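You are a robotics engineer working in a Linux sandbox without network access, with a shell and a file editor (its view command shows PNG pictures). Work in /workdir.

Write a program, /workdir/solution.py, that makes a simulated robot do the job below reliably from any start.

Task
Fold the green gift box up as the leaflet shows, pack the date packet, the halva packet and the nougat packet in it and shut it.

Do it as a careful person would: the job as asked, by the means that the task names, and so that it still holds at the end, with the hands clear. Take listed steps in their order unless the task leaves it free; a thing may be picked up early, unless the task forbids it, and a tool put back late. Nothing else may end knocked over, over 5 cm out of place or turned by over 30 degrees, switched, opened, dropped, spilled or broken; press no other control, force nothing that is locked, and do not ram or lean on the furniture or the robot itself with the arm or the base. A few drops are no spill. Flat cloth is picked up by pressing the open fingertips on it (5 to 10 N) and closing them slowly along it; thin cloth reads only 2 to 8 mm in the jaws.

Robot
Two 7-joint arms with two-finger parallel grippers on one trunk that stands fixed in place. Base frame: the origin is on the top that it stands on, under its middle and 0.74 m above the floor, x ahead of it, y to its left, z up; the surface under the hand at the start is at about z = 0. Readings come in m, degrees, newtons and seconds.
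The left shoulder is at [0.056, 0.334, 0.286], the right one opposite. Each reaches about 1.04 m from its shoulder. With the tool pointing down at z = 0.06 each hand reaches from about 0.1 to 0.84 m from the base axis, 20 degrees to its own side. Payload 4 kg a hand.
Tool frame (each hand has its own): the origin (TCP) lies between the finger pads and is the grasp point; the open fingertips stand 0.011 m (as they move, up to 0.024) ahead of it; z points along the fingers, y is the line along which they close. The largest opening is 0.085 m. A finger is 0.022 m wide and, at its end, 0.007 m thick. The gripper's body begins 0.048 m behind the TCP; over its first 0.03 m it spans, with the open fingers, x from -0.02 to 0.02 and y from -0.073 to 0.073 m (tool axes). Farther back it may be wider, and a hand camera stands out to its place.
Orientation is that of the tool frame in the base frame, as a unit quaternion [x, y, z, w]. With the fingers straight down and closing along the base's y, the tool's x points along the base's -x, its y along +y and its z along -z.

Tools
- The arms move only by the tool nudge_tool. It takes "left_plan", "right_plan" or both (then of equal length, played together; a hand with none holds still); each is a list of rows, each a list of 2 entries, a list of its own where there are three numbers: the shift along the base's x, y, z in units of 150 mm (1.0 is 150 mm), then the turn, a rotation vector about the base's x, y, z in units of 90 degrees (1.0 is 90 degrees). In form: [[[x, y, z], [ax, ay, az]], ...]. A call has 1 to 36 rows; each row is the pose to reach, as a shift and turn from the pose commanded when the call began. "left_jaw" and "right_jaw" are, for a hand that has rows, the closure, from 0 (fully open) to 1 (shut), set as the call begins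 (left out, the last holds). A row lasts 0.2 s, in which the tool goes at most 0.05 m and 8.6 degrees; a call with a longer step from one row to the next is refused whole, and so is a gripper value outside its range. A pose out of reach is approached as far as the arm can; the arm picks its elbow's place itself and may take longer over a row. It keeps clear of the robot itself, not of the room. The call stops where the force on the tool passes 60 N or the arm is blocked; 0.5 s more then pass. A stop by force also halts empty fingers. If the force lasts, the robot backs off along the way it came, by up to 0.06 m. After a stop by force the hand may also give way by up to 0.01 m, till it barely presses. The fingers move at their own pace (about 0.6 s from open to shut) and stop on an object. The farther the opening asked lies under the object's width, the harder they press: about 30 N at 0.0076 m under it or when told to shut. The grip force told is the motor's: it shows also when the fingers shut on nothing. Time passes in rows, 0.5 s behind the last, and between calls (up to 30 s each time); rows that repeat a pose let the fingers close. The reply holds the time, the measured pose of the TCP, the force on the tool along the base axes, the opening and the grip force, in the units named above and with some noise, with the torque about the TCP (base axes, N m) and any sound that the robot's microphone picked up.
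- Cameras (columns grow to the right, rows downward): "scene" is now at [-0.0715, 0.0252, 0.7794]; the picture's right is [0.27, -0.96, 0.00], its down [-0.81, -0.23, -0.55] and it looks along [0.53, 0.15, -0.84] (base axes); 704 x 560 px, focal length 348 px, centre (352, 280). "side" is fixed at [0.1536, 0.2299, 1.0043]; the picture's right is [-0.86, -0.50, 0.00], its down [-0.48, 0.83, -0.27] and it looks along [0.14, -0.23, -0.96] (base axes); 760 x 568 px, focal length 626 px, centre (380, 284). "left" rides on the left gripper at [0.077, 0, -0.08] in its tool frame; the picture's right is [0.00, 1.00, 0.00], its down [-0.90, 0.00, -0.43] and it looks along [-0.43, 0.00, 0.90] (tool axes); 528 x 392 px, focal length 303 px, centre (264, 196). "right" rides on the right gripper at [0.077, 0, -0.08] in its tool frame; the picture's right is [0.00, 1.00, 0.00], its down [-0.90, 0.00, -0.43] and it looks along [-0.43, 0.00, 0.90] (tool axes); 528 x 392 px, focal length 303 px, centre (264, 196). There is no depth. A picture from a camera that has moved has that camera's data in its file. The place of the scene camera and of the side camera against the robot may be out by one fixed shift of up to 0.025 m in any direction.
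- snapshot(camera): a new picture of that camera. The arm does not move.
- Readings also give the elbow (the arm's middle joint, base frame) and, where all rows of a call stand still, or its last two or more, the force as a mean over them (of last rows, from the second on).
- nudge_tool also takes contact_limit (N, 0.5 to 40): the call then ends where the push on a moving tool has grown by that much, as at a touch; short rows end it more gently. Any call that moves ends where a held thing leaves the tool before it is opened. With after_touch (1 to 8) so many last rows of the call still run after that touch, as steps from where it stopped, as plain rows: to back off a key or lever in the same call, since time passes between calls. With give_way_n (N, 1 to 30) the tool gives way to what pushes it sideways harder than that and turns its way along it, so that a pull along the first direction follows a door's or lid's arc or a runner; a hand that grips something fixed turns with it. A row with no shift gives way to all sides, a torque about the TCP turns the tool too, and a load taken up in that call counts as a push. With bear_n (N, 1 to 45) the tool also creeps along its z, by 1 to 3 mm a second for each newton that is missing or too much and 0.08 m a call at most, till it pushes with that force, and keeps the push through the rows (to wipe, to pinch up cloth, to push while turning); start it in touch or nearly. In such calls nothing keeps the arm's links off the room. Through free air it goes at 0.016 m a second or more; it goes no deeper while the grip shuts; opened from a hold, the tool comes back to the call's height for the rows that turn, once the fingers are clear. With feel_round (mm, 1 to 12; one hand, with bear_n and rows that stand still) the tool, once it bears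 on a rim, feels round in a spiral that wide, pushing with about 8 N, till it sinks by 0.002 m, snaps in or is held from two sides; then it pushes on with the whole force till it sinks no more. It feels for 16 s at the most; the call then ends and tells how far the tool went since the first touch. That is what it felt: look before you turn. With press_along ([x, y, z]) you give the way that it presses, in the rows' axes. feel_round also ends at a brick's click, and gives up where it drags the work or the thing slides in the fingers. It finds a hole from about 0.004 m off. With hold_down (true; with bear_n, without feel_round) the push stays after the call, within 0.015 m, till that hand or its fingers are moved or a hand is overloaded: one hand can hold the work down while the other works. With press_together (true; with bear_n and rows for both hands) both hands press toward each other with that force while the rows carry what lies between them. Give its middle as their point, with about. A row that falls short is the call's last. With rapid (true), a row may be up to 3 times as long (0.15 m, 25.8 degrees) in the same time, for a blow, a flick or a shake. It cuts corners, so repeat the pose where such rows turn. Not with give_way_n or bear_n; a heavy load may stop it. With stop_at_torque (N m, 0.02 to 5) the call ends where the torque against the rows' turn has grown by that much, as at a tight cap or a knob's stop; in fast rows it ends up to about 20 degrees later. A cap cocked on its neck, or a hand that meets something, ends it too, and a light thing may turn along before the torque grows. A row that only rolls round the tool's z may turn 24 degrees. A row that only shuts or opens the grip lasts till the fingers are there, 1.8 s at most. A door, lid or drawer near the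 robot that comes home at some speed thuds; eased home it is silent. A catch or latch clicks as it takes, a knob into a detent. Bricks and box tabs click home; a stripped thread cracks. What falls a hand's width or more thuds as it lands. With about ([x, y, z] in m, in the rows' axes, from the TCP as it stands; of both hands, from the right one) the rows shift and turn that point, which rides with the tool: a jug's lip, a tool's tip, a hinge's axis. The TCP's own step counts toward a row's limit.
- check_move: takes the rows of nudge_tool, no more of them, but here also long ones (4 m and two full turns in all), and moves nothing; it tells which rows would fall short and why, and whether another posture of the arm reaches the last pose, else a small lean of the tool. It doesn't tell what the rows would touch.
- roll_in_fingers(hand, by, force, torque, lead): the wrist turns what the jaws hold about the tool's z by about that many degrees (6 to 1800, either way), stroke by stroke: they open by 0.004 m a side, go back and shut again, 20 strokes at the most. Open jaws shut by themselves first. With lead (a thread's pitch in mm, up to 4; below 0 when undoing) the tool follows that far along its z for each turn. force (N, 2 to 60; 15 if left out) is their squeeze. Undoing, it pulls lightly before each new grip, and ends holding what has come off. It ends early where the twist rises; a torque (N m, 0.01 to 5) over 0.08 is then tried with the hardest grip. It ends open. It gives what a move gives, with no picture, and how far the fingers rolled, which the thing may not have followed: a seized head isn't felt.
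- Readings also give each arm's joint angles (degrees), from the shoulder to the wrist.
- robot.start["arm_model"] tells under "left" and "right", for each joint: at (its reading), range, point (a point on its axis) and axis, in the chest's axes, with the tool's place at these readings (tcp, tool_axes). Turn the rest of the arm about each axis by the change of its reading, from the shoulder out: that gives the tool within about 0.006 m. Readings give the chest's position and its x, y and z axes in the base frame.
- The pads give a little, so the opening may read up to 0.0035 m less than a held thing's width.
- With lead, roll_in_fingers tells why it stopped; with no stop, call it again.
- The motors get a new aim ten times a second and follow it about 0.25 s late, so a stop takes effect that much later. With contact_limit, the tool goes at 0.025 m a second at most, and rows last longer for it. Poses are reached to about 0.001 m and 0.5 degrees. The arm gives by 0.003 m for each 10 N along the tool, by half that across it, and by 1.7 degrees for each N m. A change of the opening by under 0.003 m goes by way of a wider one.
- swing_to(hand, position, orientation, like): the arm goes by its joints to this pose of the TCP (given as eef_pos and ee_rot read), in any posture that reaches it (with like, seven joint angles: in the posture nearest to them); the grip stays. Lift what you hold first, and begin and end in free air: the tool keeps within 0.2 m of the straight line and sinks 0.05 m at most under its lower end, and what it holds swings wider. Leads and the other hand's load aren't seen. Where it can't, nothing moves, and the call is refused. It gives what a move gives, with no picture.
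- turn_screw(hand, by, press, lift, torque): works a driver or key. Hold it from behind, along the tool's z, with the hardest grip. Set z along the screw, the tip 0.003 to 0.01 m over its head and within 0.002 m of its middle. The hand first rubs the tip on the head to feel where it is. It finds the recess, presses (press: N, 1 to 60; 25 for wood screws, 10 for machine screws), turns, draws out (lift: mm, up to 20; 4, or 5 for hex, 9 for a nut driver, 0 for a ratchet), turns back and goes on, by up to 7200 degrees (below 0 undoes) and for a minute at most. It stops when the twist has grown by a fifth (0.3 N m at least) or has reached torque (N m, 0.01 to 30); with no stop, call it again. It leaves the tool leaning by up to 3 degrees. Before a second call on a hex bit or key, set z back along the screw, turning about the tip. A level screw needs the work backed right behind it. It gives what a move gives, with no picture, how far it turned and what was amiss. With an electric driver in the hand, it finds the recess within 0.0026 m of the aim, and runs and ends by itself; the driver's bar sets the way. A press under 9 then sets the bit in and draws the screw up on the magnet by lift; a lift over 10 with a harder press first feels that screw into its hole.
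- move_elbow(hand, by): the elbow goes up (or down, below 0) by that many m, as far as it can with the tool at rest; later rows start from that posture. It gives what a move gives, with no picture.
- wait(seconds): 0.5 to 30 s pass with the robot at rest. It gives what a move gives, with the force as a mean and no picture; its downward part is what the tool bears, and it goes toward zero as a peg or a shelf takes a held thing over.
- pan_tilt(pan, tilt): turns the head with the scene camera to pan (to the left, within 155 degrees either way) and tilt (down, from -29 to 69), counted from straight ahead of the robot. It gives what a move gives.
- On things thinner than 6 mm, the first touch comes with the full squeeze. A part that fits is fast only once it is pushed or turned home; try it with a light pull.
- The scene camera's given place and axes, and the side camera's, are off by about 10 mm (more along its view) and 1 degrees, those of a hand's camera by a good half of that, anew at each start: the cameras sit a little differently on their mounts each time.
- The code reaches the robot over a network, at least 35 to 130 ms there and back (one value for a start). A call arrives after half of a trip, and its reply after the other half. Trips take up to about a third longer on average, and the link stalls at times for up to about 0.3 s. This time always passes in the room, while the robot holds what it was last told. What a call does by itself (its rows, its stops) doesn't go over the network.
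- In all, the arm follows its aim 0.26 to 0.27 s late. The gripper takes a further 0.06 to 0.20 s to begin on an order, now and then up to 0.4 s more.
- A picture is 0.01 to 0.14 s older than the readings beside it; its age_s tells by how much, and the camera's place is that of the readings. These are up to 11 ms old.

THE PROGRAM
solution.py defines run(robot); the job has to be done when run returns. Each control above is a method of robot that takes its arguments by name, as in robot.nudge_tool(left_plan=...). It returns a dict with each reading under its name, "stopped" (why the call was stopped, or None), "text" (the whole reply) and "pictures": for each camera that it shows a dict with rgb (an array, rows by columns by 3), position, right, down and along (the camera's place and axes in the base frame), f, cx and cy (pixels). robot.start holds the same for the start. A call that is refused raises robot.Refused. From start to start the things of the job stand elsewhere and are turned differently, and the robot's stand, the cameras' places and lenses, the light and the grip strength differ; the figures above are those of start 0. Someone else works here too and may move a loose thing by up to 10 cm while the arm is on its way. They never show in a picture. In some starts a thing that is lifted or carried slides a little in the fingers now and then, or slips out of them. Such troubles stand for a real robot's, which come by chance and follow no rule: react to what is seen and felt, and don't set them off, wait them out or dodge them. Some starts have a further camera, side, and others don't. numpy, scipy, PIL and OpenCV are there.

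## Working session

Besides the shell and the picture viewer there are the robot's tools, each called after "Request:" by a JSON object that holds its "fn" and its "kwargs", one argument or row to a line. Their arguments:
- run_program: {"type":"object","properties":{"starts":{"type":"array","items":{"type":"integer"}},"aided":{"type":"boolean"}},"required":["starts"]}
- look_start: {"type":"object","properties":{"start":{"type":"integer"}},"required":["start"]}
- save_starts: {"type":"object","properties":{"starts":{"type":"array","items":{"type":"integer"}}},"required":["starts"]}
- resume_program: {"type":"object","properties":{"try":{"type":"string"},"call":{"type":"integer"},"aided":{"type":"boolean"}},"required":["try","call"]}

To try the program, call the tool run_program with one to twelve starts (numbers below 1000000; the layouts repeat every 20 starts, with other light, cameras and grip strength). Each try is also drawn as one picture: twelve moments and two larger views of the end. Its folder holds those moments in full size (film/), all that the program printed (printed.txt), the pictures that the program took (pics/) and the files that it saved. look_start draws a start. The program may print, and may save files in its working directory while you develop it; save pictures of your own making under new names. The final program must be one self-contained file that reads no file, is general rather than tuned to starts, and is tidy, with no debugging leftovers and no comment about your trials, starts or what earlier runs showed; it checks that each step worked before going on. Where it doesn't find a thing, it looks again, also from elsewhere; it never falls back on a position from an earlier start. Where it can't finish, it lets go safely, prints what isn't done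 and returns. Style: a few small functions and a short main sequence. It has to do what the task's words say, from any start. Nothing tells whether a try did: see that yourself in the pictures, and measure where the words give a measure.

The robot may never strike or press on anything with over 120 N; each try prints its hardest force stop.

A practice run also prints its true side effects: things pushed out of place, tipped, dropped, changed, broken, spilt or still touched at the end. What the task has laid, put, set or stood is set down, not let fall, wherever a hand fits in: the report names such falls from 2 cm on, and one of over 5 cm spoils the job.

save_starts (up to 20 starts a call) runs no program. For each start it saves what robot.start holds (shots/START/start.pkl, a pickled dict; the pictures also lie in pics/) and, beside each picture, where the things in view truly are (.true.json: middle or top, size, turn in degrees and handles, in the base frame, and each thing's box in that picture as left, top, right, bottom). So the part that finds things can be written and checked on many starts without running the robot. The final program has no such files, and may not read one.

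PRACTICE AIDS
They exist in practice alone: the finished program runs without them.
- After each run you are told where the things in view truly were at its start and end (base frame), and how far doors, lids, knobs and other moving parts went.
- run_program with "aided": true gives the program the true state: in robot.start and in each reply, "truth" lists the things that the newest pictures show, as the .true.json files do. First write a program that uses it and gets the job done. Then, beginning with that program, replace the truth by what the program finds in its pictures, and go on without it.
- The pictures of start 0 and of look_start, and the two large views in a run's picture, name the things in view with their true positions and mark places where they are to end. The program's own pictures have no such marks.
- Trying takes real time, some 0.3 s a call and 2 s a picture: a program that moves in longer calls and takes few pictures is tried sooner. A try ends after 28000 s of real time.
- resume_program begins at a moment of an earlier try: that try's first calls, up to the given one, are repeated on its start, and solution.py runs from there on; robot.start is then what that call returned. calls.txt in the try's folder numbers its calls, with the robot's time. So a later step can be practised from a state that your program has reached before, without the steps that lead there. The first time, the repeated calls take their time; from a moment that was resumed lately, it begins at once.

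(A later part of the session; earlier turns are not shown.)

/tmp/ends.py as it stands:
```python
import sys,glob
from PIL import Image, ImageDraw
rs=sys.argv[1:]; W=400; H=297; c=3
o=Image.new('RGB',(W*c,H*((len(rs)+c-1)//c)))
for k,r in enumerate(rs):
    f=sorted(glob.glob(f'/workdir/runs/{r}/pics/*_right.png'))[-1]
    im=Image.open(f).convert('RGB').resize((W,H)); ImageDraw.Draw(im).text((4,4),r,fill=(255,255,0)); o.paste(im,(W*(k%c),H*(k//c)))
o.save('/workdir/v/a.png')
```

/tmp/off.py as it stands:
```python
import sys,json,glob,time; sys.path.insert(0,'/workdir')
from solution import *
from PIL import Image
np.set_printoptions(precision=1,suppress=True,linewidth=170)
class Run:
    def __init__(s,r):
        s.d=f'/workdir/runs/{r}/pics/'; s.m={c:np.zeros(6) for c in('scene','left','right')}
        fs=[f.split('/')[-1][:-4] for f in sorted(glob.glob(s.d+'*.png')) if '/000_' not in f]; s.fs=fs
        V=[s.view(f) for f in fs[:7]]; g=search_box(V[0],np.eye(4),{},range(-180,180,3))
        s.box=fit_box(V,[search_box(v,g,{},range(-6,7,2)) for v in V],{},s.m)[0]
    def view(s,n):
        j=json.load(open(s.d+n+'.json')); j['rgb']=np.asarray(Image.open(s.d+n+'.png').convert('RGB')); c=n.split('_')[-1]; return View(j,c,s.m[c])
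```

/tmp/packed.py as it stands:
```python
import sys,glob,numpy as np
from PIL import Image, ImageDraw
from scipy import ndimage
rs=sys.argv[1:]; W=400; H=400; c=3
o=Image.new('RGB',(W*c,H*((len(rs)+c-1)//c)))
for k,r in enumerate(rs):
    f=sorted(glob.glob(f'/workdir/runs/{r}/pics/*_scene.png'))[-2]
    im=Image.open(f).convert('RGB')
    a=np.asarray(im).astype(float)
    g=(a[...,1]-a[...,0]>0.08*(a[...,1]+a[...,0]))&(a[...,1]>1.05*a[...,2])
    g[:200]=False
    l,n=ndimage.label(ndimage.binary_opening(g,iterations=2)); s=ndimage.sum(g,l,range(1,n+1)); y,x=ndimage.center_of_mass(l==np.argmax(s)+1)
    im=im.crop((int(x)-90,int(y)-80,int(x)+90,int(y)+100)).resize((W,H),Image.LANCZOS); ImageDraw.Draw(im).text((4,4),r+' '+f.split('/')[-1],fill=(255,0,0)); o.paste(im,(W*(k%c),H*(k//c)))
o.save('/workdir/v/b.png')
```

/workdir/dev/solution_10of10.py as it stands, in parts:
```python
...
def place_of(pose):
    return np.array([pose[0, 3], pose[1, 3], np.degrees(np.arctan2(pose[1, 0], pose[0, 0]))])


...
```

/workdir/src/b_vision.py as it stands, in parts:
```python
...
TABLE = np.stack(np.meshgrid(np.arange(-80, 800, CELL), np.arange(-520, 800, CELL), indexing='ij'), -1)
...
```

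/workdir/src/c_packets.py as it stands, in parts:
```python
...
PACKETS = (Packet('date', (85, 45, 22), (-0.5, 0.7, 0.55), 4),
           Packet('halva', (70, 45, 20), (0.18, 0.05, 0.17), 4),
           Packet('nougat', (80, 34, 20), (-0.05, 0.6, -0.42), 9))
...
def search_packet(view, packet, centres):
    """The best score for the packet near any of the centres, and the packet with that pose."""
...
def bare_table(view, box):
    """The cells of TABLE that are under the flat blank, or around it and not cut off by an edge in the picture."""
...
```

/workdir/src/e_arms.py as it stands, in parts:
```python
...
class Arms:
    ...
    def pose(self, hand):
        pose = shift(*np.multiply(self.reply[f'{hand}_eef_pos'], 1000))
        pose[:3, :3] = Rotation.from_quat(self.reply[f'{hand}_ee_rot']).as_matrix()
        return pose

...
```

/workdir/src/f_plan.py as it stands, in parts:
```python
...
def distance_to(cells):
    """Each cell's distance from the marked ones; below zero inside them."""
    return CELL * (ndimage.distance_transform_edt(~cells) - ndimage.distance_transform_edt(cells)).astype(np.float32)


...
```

```bash
cd /workdir; R=$(cd runs; ls -d 108*); python3 /tmp/ends.py $R; python3 /tmp/packed.py $R; python3 - <<'E'
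import glob
from PIL import Image, ImageDraw
fs=sorted(glob.glob('runs/108_start300/pics/*.png')); i=[k for k,f in enumerate(fs)][-48:]
print([fs[k].split('/')[-1][:-4] for k in i])
rs=[f for f in fs if f.endswith('right.png')][-14:]+[f for f in fs if f.endswith('scene.png')][-1:]
o=Image.new('RGB',(1320,245*4))
for k,f in enumerate(rs):
    im=Image.open(f).convert('RGB').resize((330,245)); ImageDraw.Draw(im).text((4,4),f.split('/')[-1],fill=(255,0,0)); o.paste(im,(330*(k%4),245*(k//4)))
o.save('v/c.png')
E
cat src/c_packets.py
```

```text
['214_scene', '223_scene', '227_scene', '231_left', '257_scene', '258_scene', '262_scene', '284_scene', '285_scene', '290_scene', '313_scene', '314_scene', '319_scene', '332_scene', '333_scene', '336_left', '346_scene', '350_scene', '359_scene', '360_scene', '363_right', '379_scene', '381_right', '383_right', '385_right', '391_left', '393_left', '395_left', '403_left', '416_scene', '419_left', '425_left', '427_left', '429_left', '442_scene', '445_left', '459_scene', '462_left', '468_left', '470_left', '472_left', '485_scene', '488_left', '500_scene', '503_left', '515_scene', '518_left', '530_scene']


class Packet(NamedTuple):
    """A packet's name, its size as it lies, how its shades differ from the table's, and how high the fingertips stay on it."""
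    name: str
    size: tuple
    contrast: tuple
    grip_height: float
    pose: np.ndarray = None


PACKETS = (Packet('date', (85, 45, 22), (-0.5, 0.7, 0.55), 4),
           Packet('halva', (70, 45, 20), (0.18, 0.05, 0.17), 4),
           Packet('nougat', (80, 34, 20), (-0.05, 0.6, -0.42), 9))
GLARE = np.array([0.4, -0.1, -0.25])
CARD = np.array([-0.5, -1.35, 0.47])


def shades(rgb):
    """Brightness, redness and yellowness, on a scale at which the light only adds to them."""
    red, green, blue = np.moveaxis(np.log(rgb + 4), -1, 0)
    return np.stack([green, 3 * (red - green), 3 * (green - blue)], -1)


def rectangle(length, width, height=0):
    return np.array([(x, y, height) for x, y in symmetric([(-length / 2, width / 2), (length / 2, width / 2)])])


def packet_scores(view, packet, centres, yaw, gap):
    """How well the packet's rim shows if it lies at each of the centres; 1 at best. A hand's camera also sees it on card."""
    points, directions = along_outline(apply(spin(z=yaw), rectangle(*packet.size))[:, :2], 3.5 * gap)
    outward, rim = directions @ [[0, 1], [-1, 0]], centres[:, None] + points
    hidden = ((view.pose[:2, 3] - rim) * outward).sum(axis=2) < 0
    inside = view.sample(view.project(np.dstack([rim - gap * outward, np.full(hidden.shape, packet.size[2])])))
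    outside = view.sample(view.project(np.dstack([rim + gap * outward, packet.size[2] * hidden])))
    ground = CARD * (greenness(outside)[..., None] > 0) * (view.camera != 'scene')
    likeness = []
    for wanted in (packet.contrast - ground, 0.45 * np.array(packet.contrast) + 0.55 * GLARE - ground):
        contrast = (shades(inside) - shades(outside)) / (wanted ** 2).sum(axis=2, keepdims=True)
        likeness.append(np.tanh(1.5 * (contrast * wanted).sum(axis=2)) / (1 + (np.cross(contrast, wanted) ** 2).sum(axis=2)))
    return np.maximum(likeness[0], 0.8 * likeness[1]).mean(axis=1)


def search_packet(view, packet, centres):
    """The best score for the packet near any of the centres, and the packet with that pose."""
    yaws, best = np.arange(0, 180, 12), 0
    for gap, spread in ((4, 1.5), (2.5, 0.5), (1.5, 0)):
        scores = np.array([packet_scores(view, packet, centres, yaw, gap) for yaw in yaws])
        turn, index = np.unravel_index(scores.argmax(), scores.shape)
        best, pose = max(best, scores.max()), frame(*centres[index], yaws[turn])
        centres = centres[index] + spread * np.array(list(itertools.product(range(-5, 6), repeat=2)))
        yaws = yaws[turn] + 2 * spread * np.arange(-4, 5)
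    return best, packet._replace(pose=pose)


def around(pose, reach, spacing=4):
    return pose[:2, 3] + np.array(list(itertools.product(range(-reach, reach + 1, spacing), repeat=2)))


def bare_table(view, box):
    """The cells of TABLE that are under the flat blank, or around it and not cut off by an edge in the picture."""
    fine, coarse = (cv2.GaussianBlur(shades(view.rgb) * (1, 0.5, 0.5), (0, 0), blur) for blur in (1, 1.8))
    pixels = view.project(np.dstack([TABLE, np.zeros(TABLE.shape[:2])])).astype(np.float32)
    edges = cv2.remap(cv2.dilate(np.linalg.norm(fine - coarse, axis=2), np.ones((2, 2))), pixels, None, cv2.INTER_LINEAR)
    blank = ndimage.binary_dilation(cv2.remap(silhouette(view, box, {}), pixels, None, cv2.INTER_NEAREST), iterations=3)
    smooth = ndimage.binary_opening((edges < 0.013) & ~blank, np.ones((4, 4)))
    regions = ndimage.label(smooth)[0]
    labels, contact = np.unique(regions[ndimage.binary_dilation(blank, iterations=3)], return_counts=True)
    things = ~blank & ~np.isin(regions, labels[(labels > 0) & (contact > 20)])
    return ~ndimage.binary_opening(things, np.ones((4, 4)))
```

View /workdir/v/a.png

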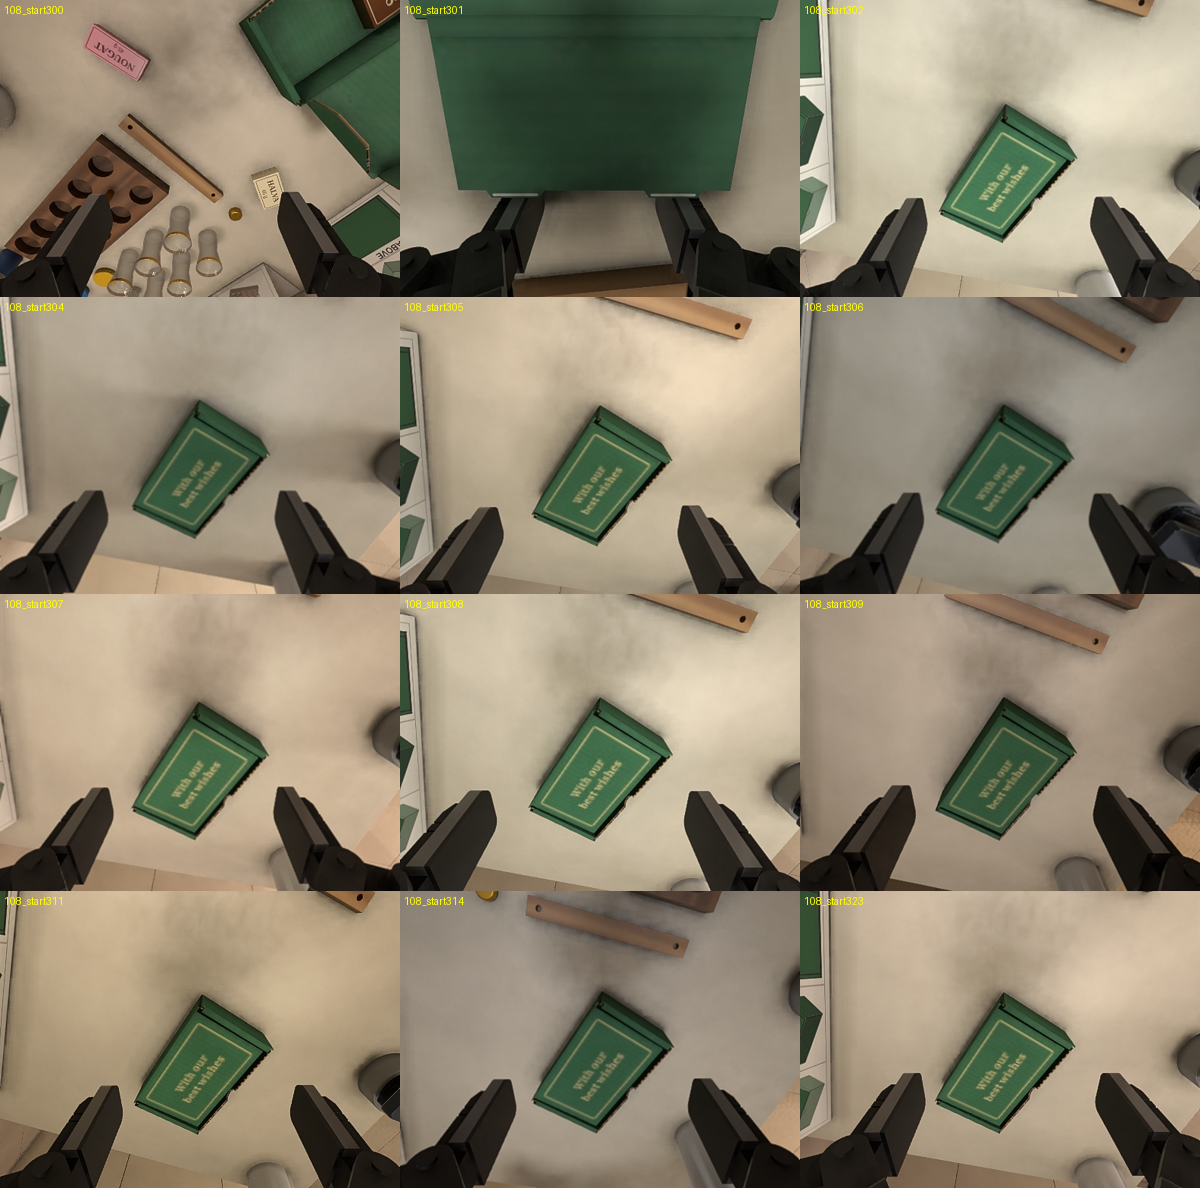

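View /workdir/v/b.png

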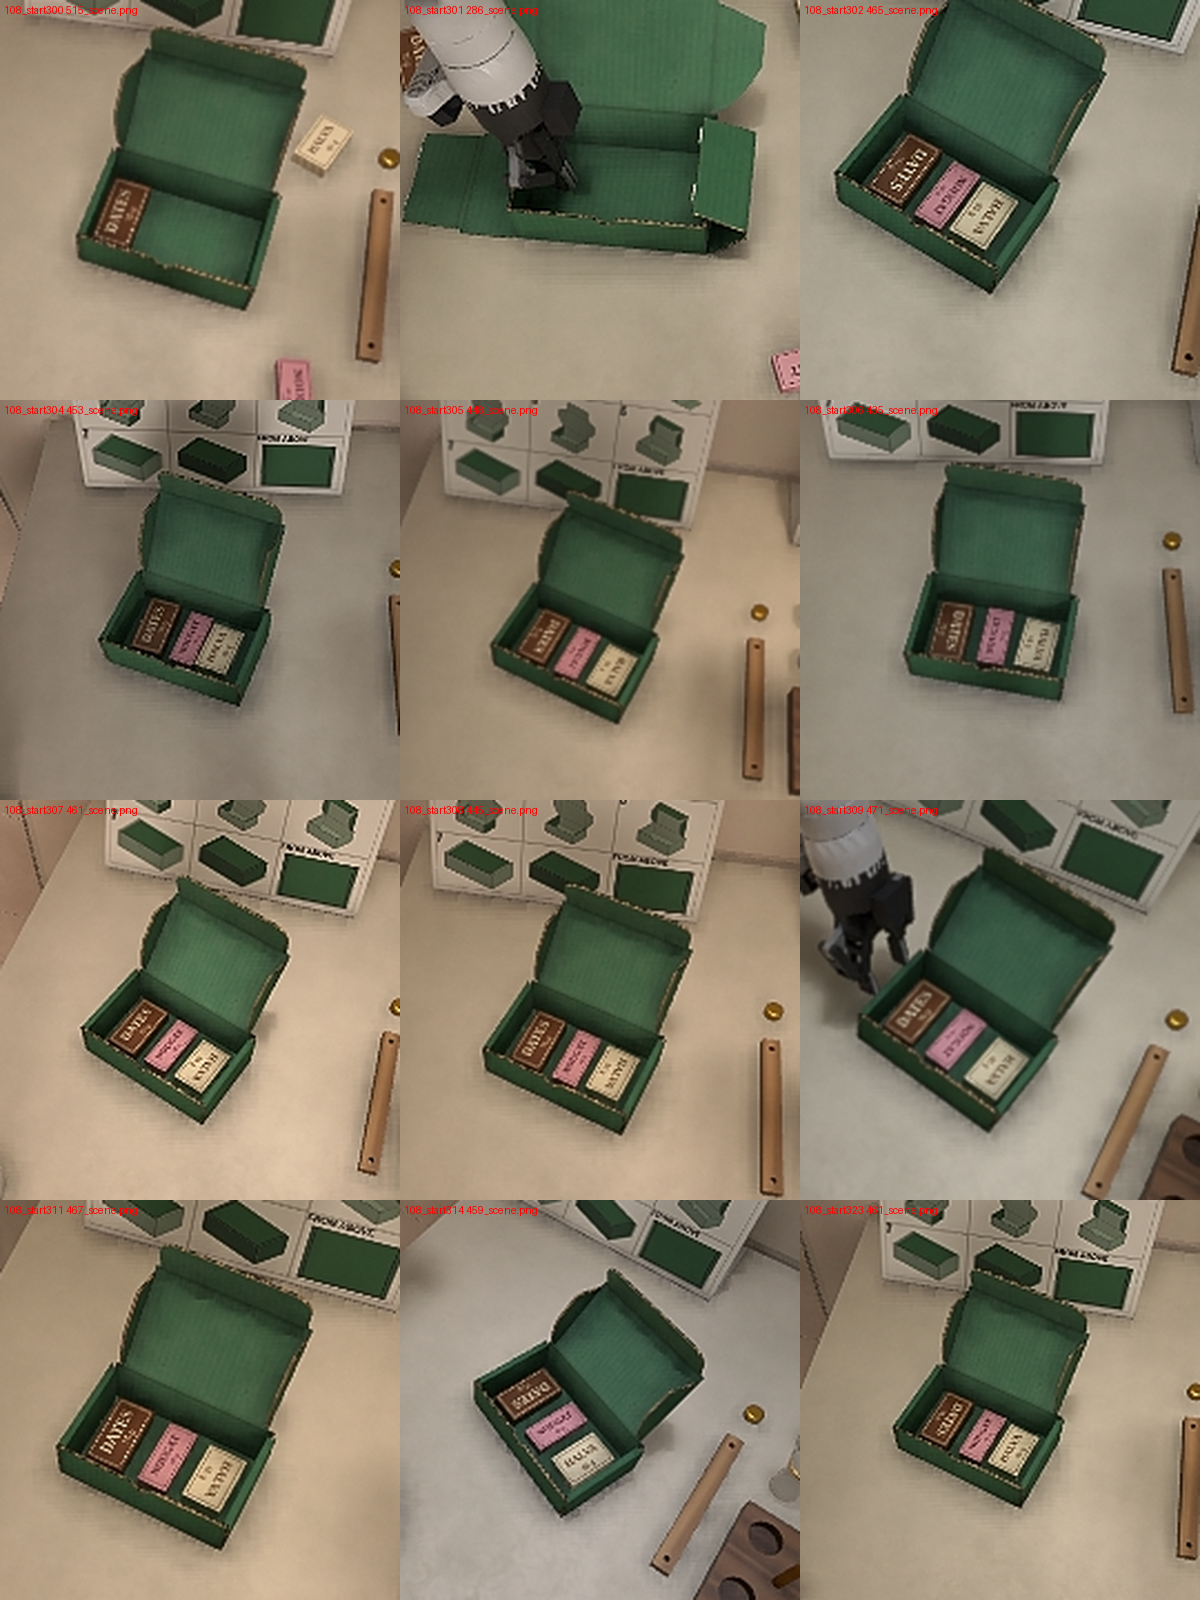

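View /workdir/v/c.png

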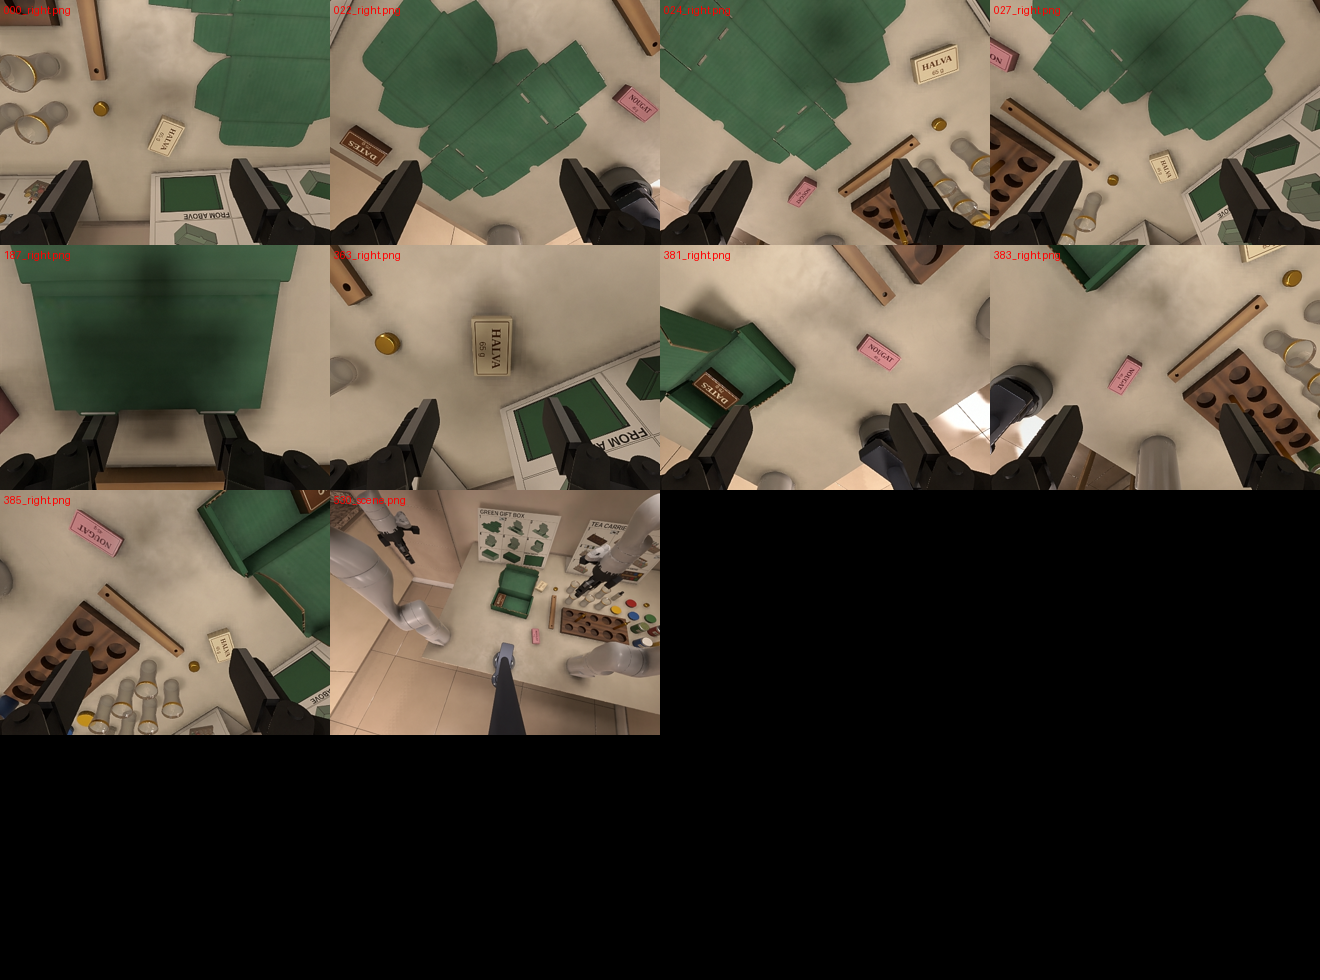

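```bash
cd /workdir; timeout 100 python3 - <<'E'
exec(open('/tmp/off.py').read())
from PIL import ImageDraw
r=Run('108_start300'); v=r.view([f for f in r.fs if f.endswith('scene')][2])
centres = TABLE[::2, ::2][distance_to(bare_table(v, r.box))[::2, ::2] < 50]
for n in ('379_scene','381_right','383_right','385_right','391_left','393_left','395_left','416_scene','530_scene'):
    s,p=search_packet(r.view(n),PACKETS[1],centres); print(n,round(s,2),place_of(p.pose))
o=Image.new('RGB',(1320,490))
for k,n in enumerate(('391_left','393_left','395_left','403_left','419_left','445_left','488_left','518_left')):
    im=Image.open(r.d+n+'.png').convert('RGB').resize((330,245)); ImageDraw.Draw(im).text((4,4),n,fill=(255,0,0)); o.paste(im,(330*(k%4),245*(k//4)))
o.save('v/c.png')
E
sed -n 322,352p runs/108_start300/calls.txt | tr '\n' ';'
```

```text
379_scene 0.75 [ 492.5 -121.   156. ]
381_right 0.61 [349.5 157.  174. ]
383_right 0.46 [-70.  -60.5   5. ]
385_right 0.7 [ 491. -122.  157.]
391_left 0.71 [352.  148.5 173. ]
393_left 0.34 [-73. 249.  64.]
395_left 0.73 [354. 152. 174.]
416_scene 0.75 [ 492.5 -121.   156. ]
530_scene 0.73 [ 492.5 -120.5  156. ]
322 753.9 s nudge_tool;323 754.7 s swing_to;324 755.8 s swing_to;325 755.8 s snapshot;326 756.1 s snapshot;327 757.2 s check_move;328 761.1 s nudge_tool;329 761.2 s snapshot;330 762.4 s nudge_tool;331 764.3 s nudge_tool;332 766.1 s nudge_tool;333 767.4 s nudge_tool;334 768.4 s nudge_tool;335 770.5 s nudge_tool;336 772.1 s nudge_tool;337 773.6 s nudge_tool;338 775.2 s nudge_tool;339 776.9 s nudge_tool;340 779.3 s nudge_tool;341 780.1 s nudge_tool;342 783.6 s nudge_tool;343 784.4 s swing_to;344 785.5 s swing_to;345 785.5 s snapshot;346 788.9 s nudge_tool;347 788.9 s snapshot;348 791.9 s nudge_tool;349 791.9 s snapshot;350 794.9 s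 nudge_tool;351 794.9 s snapshot;352 795.7 s nudge_tool;
```

View /workdir/v/c.png

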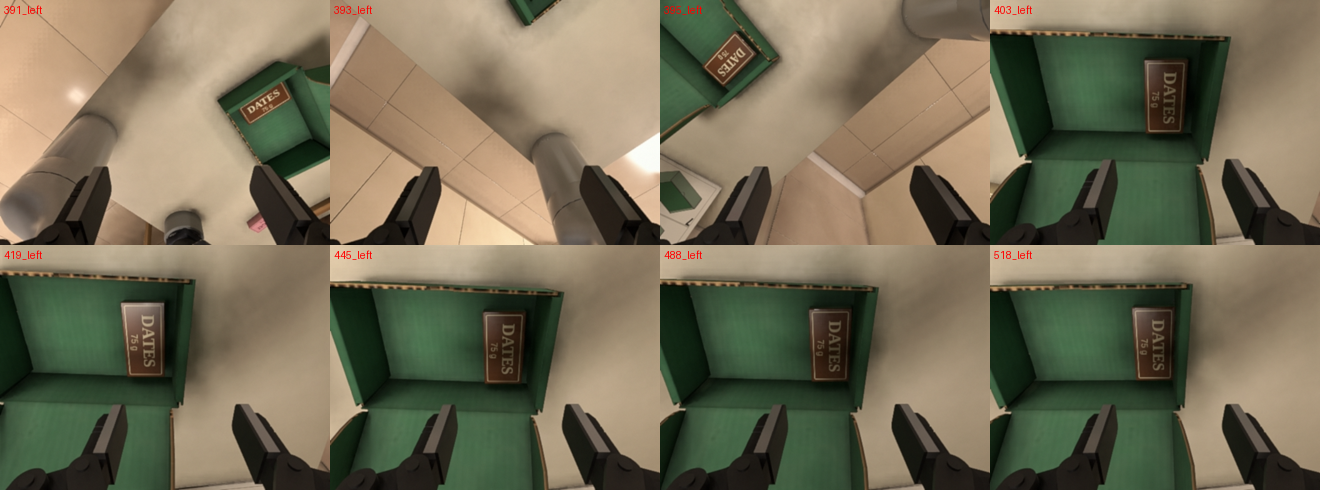

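```bash
cd /workdir; cat > /tmp/fp.py <<'E'
exec(open('/tmp/off.py').read())
from multiprocessing import Pool
def one(name):
    r=Run(name); sc=[f for f in r.fs if f.endswith('scene')]; v=r.view(sc[2])
    centres = TABLE[::2, ::2][distance_to(bare_table(v, r.box))[::2, ::2] < 50]
    out=[search_packet(r.view(sc[-2]),p,centres) for p in PACKETS]
    hands=''.join('s' if f.endswith('scene') else 'h' for f in r.fs[8:]).count('hhh')
    return name[4:]+' searches %d '%hands+' '.join('%.2f@%.0f,%.0f'%(s,*p.pose[:2,3]) for s,p in out)
with Pool(6) as p: print('\n'.join(p.map(one,[d.split('/')[-1] for d in sorted(glob.glob('/workdir/runs/096*')+glob.glob('/workdir/runs/108*'))])))
E
OMP_NUM_THREADS=1 timeout 150 python3 /tmp/fp.py
```

```text
start213 searches 1 0.54@238,-185 0.46@585,76 0.55@634,148
start215 searches 0 0.69@329,127 0.57@590,-366 0.76@320,80
start216 searches 5 0.74@360,145 0.46@594,-375 0.74@336,95
start217 searches 0 0.68@324,176 0.44@168,-353 0.68@324,122
start218 searches 0 0.64@324,169 0.42@680,-235 0.74@314,118
start223 searches 0 0.78@336,130 0.46@696,-288 0.64@326,73
start231 searches 0 0.63@250,-520 0.75@89,178 0.73@72,-114
start232 searches 0 0.71@388,148 0.45@383,-213 0.72@363,96
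start239 searches 0 0.71@351,108 0.47@542,-316 0.64@340,60
start243 searches 0 0.78@359,148 0.49@587,-367 0.69@332,96
start250 searches 0 0.72@314,194 0.46@632,-233 0.81@304,146
start254 searches 0 0.54@246,-502 0.48@522,-298 0.73@290,177
start300 searches 4 0.68@346,101 0.74@492,-120 0.91@167,-128
start301 searches 0 0.51@242,-286 0.79@556,-114 0.88@148,-96
start302 searches 0 0.69@360,130 0.51@588,-357 0.72@349,78
start304 searches 0 0.62@362,144 0.53@670,-386 0.78@353,98
start305 searches 0 0.67@380,104 0.55@584,-362 0.71@372,50
start306 searches 0 0.63@324,96 0.47@699,-289 0.69@322,46
start307 searches 1 0.56@234,-236 0.49@246,-358 0.75@324,144
start308 searches 0 0.71@376,106 0.51@682,-392 0.74@367,50
start309 searches 0 0.63@329,175 0.57@398,357 0.66@322,125
start311 searches 0 0.78@351,154 0.47@676,-400 0.67@334,98
start314 searches 0 0.64@676,-396 0.43@686,-82 0.69@306,199
start323 searches 0 0.71@362,146 0.46@590,-368 0.73@356,90
```

```bash
cd /workdir; cmp solution.py runs/108_start323/solution.py && echo "identical to the tested file"; grep -nE "open\(|pickle|truth|import " solution.py; wc -l solution.py
```

```text
identical to the tested file
6:import itertools
7:import re
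8:from contextlib import suppress
9:from functools import partial
10:from typing import NamedTuple
12:import cv2
13:import numpy as np
14:from scipy import ndimage
15:from scipy.optimize import least_squares
16:from scipy.spatial.transform import Rotation
1462 solution.py
```

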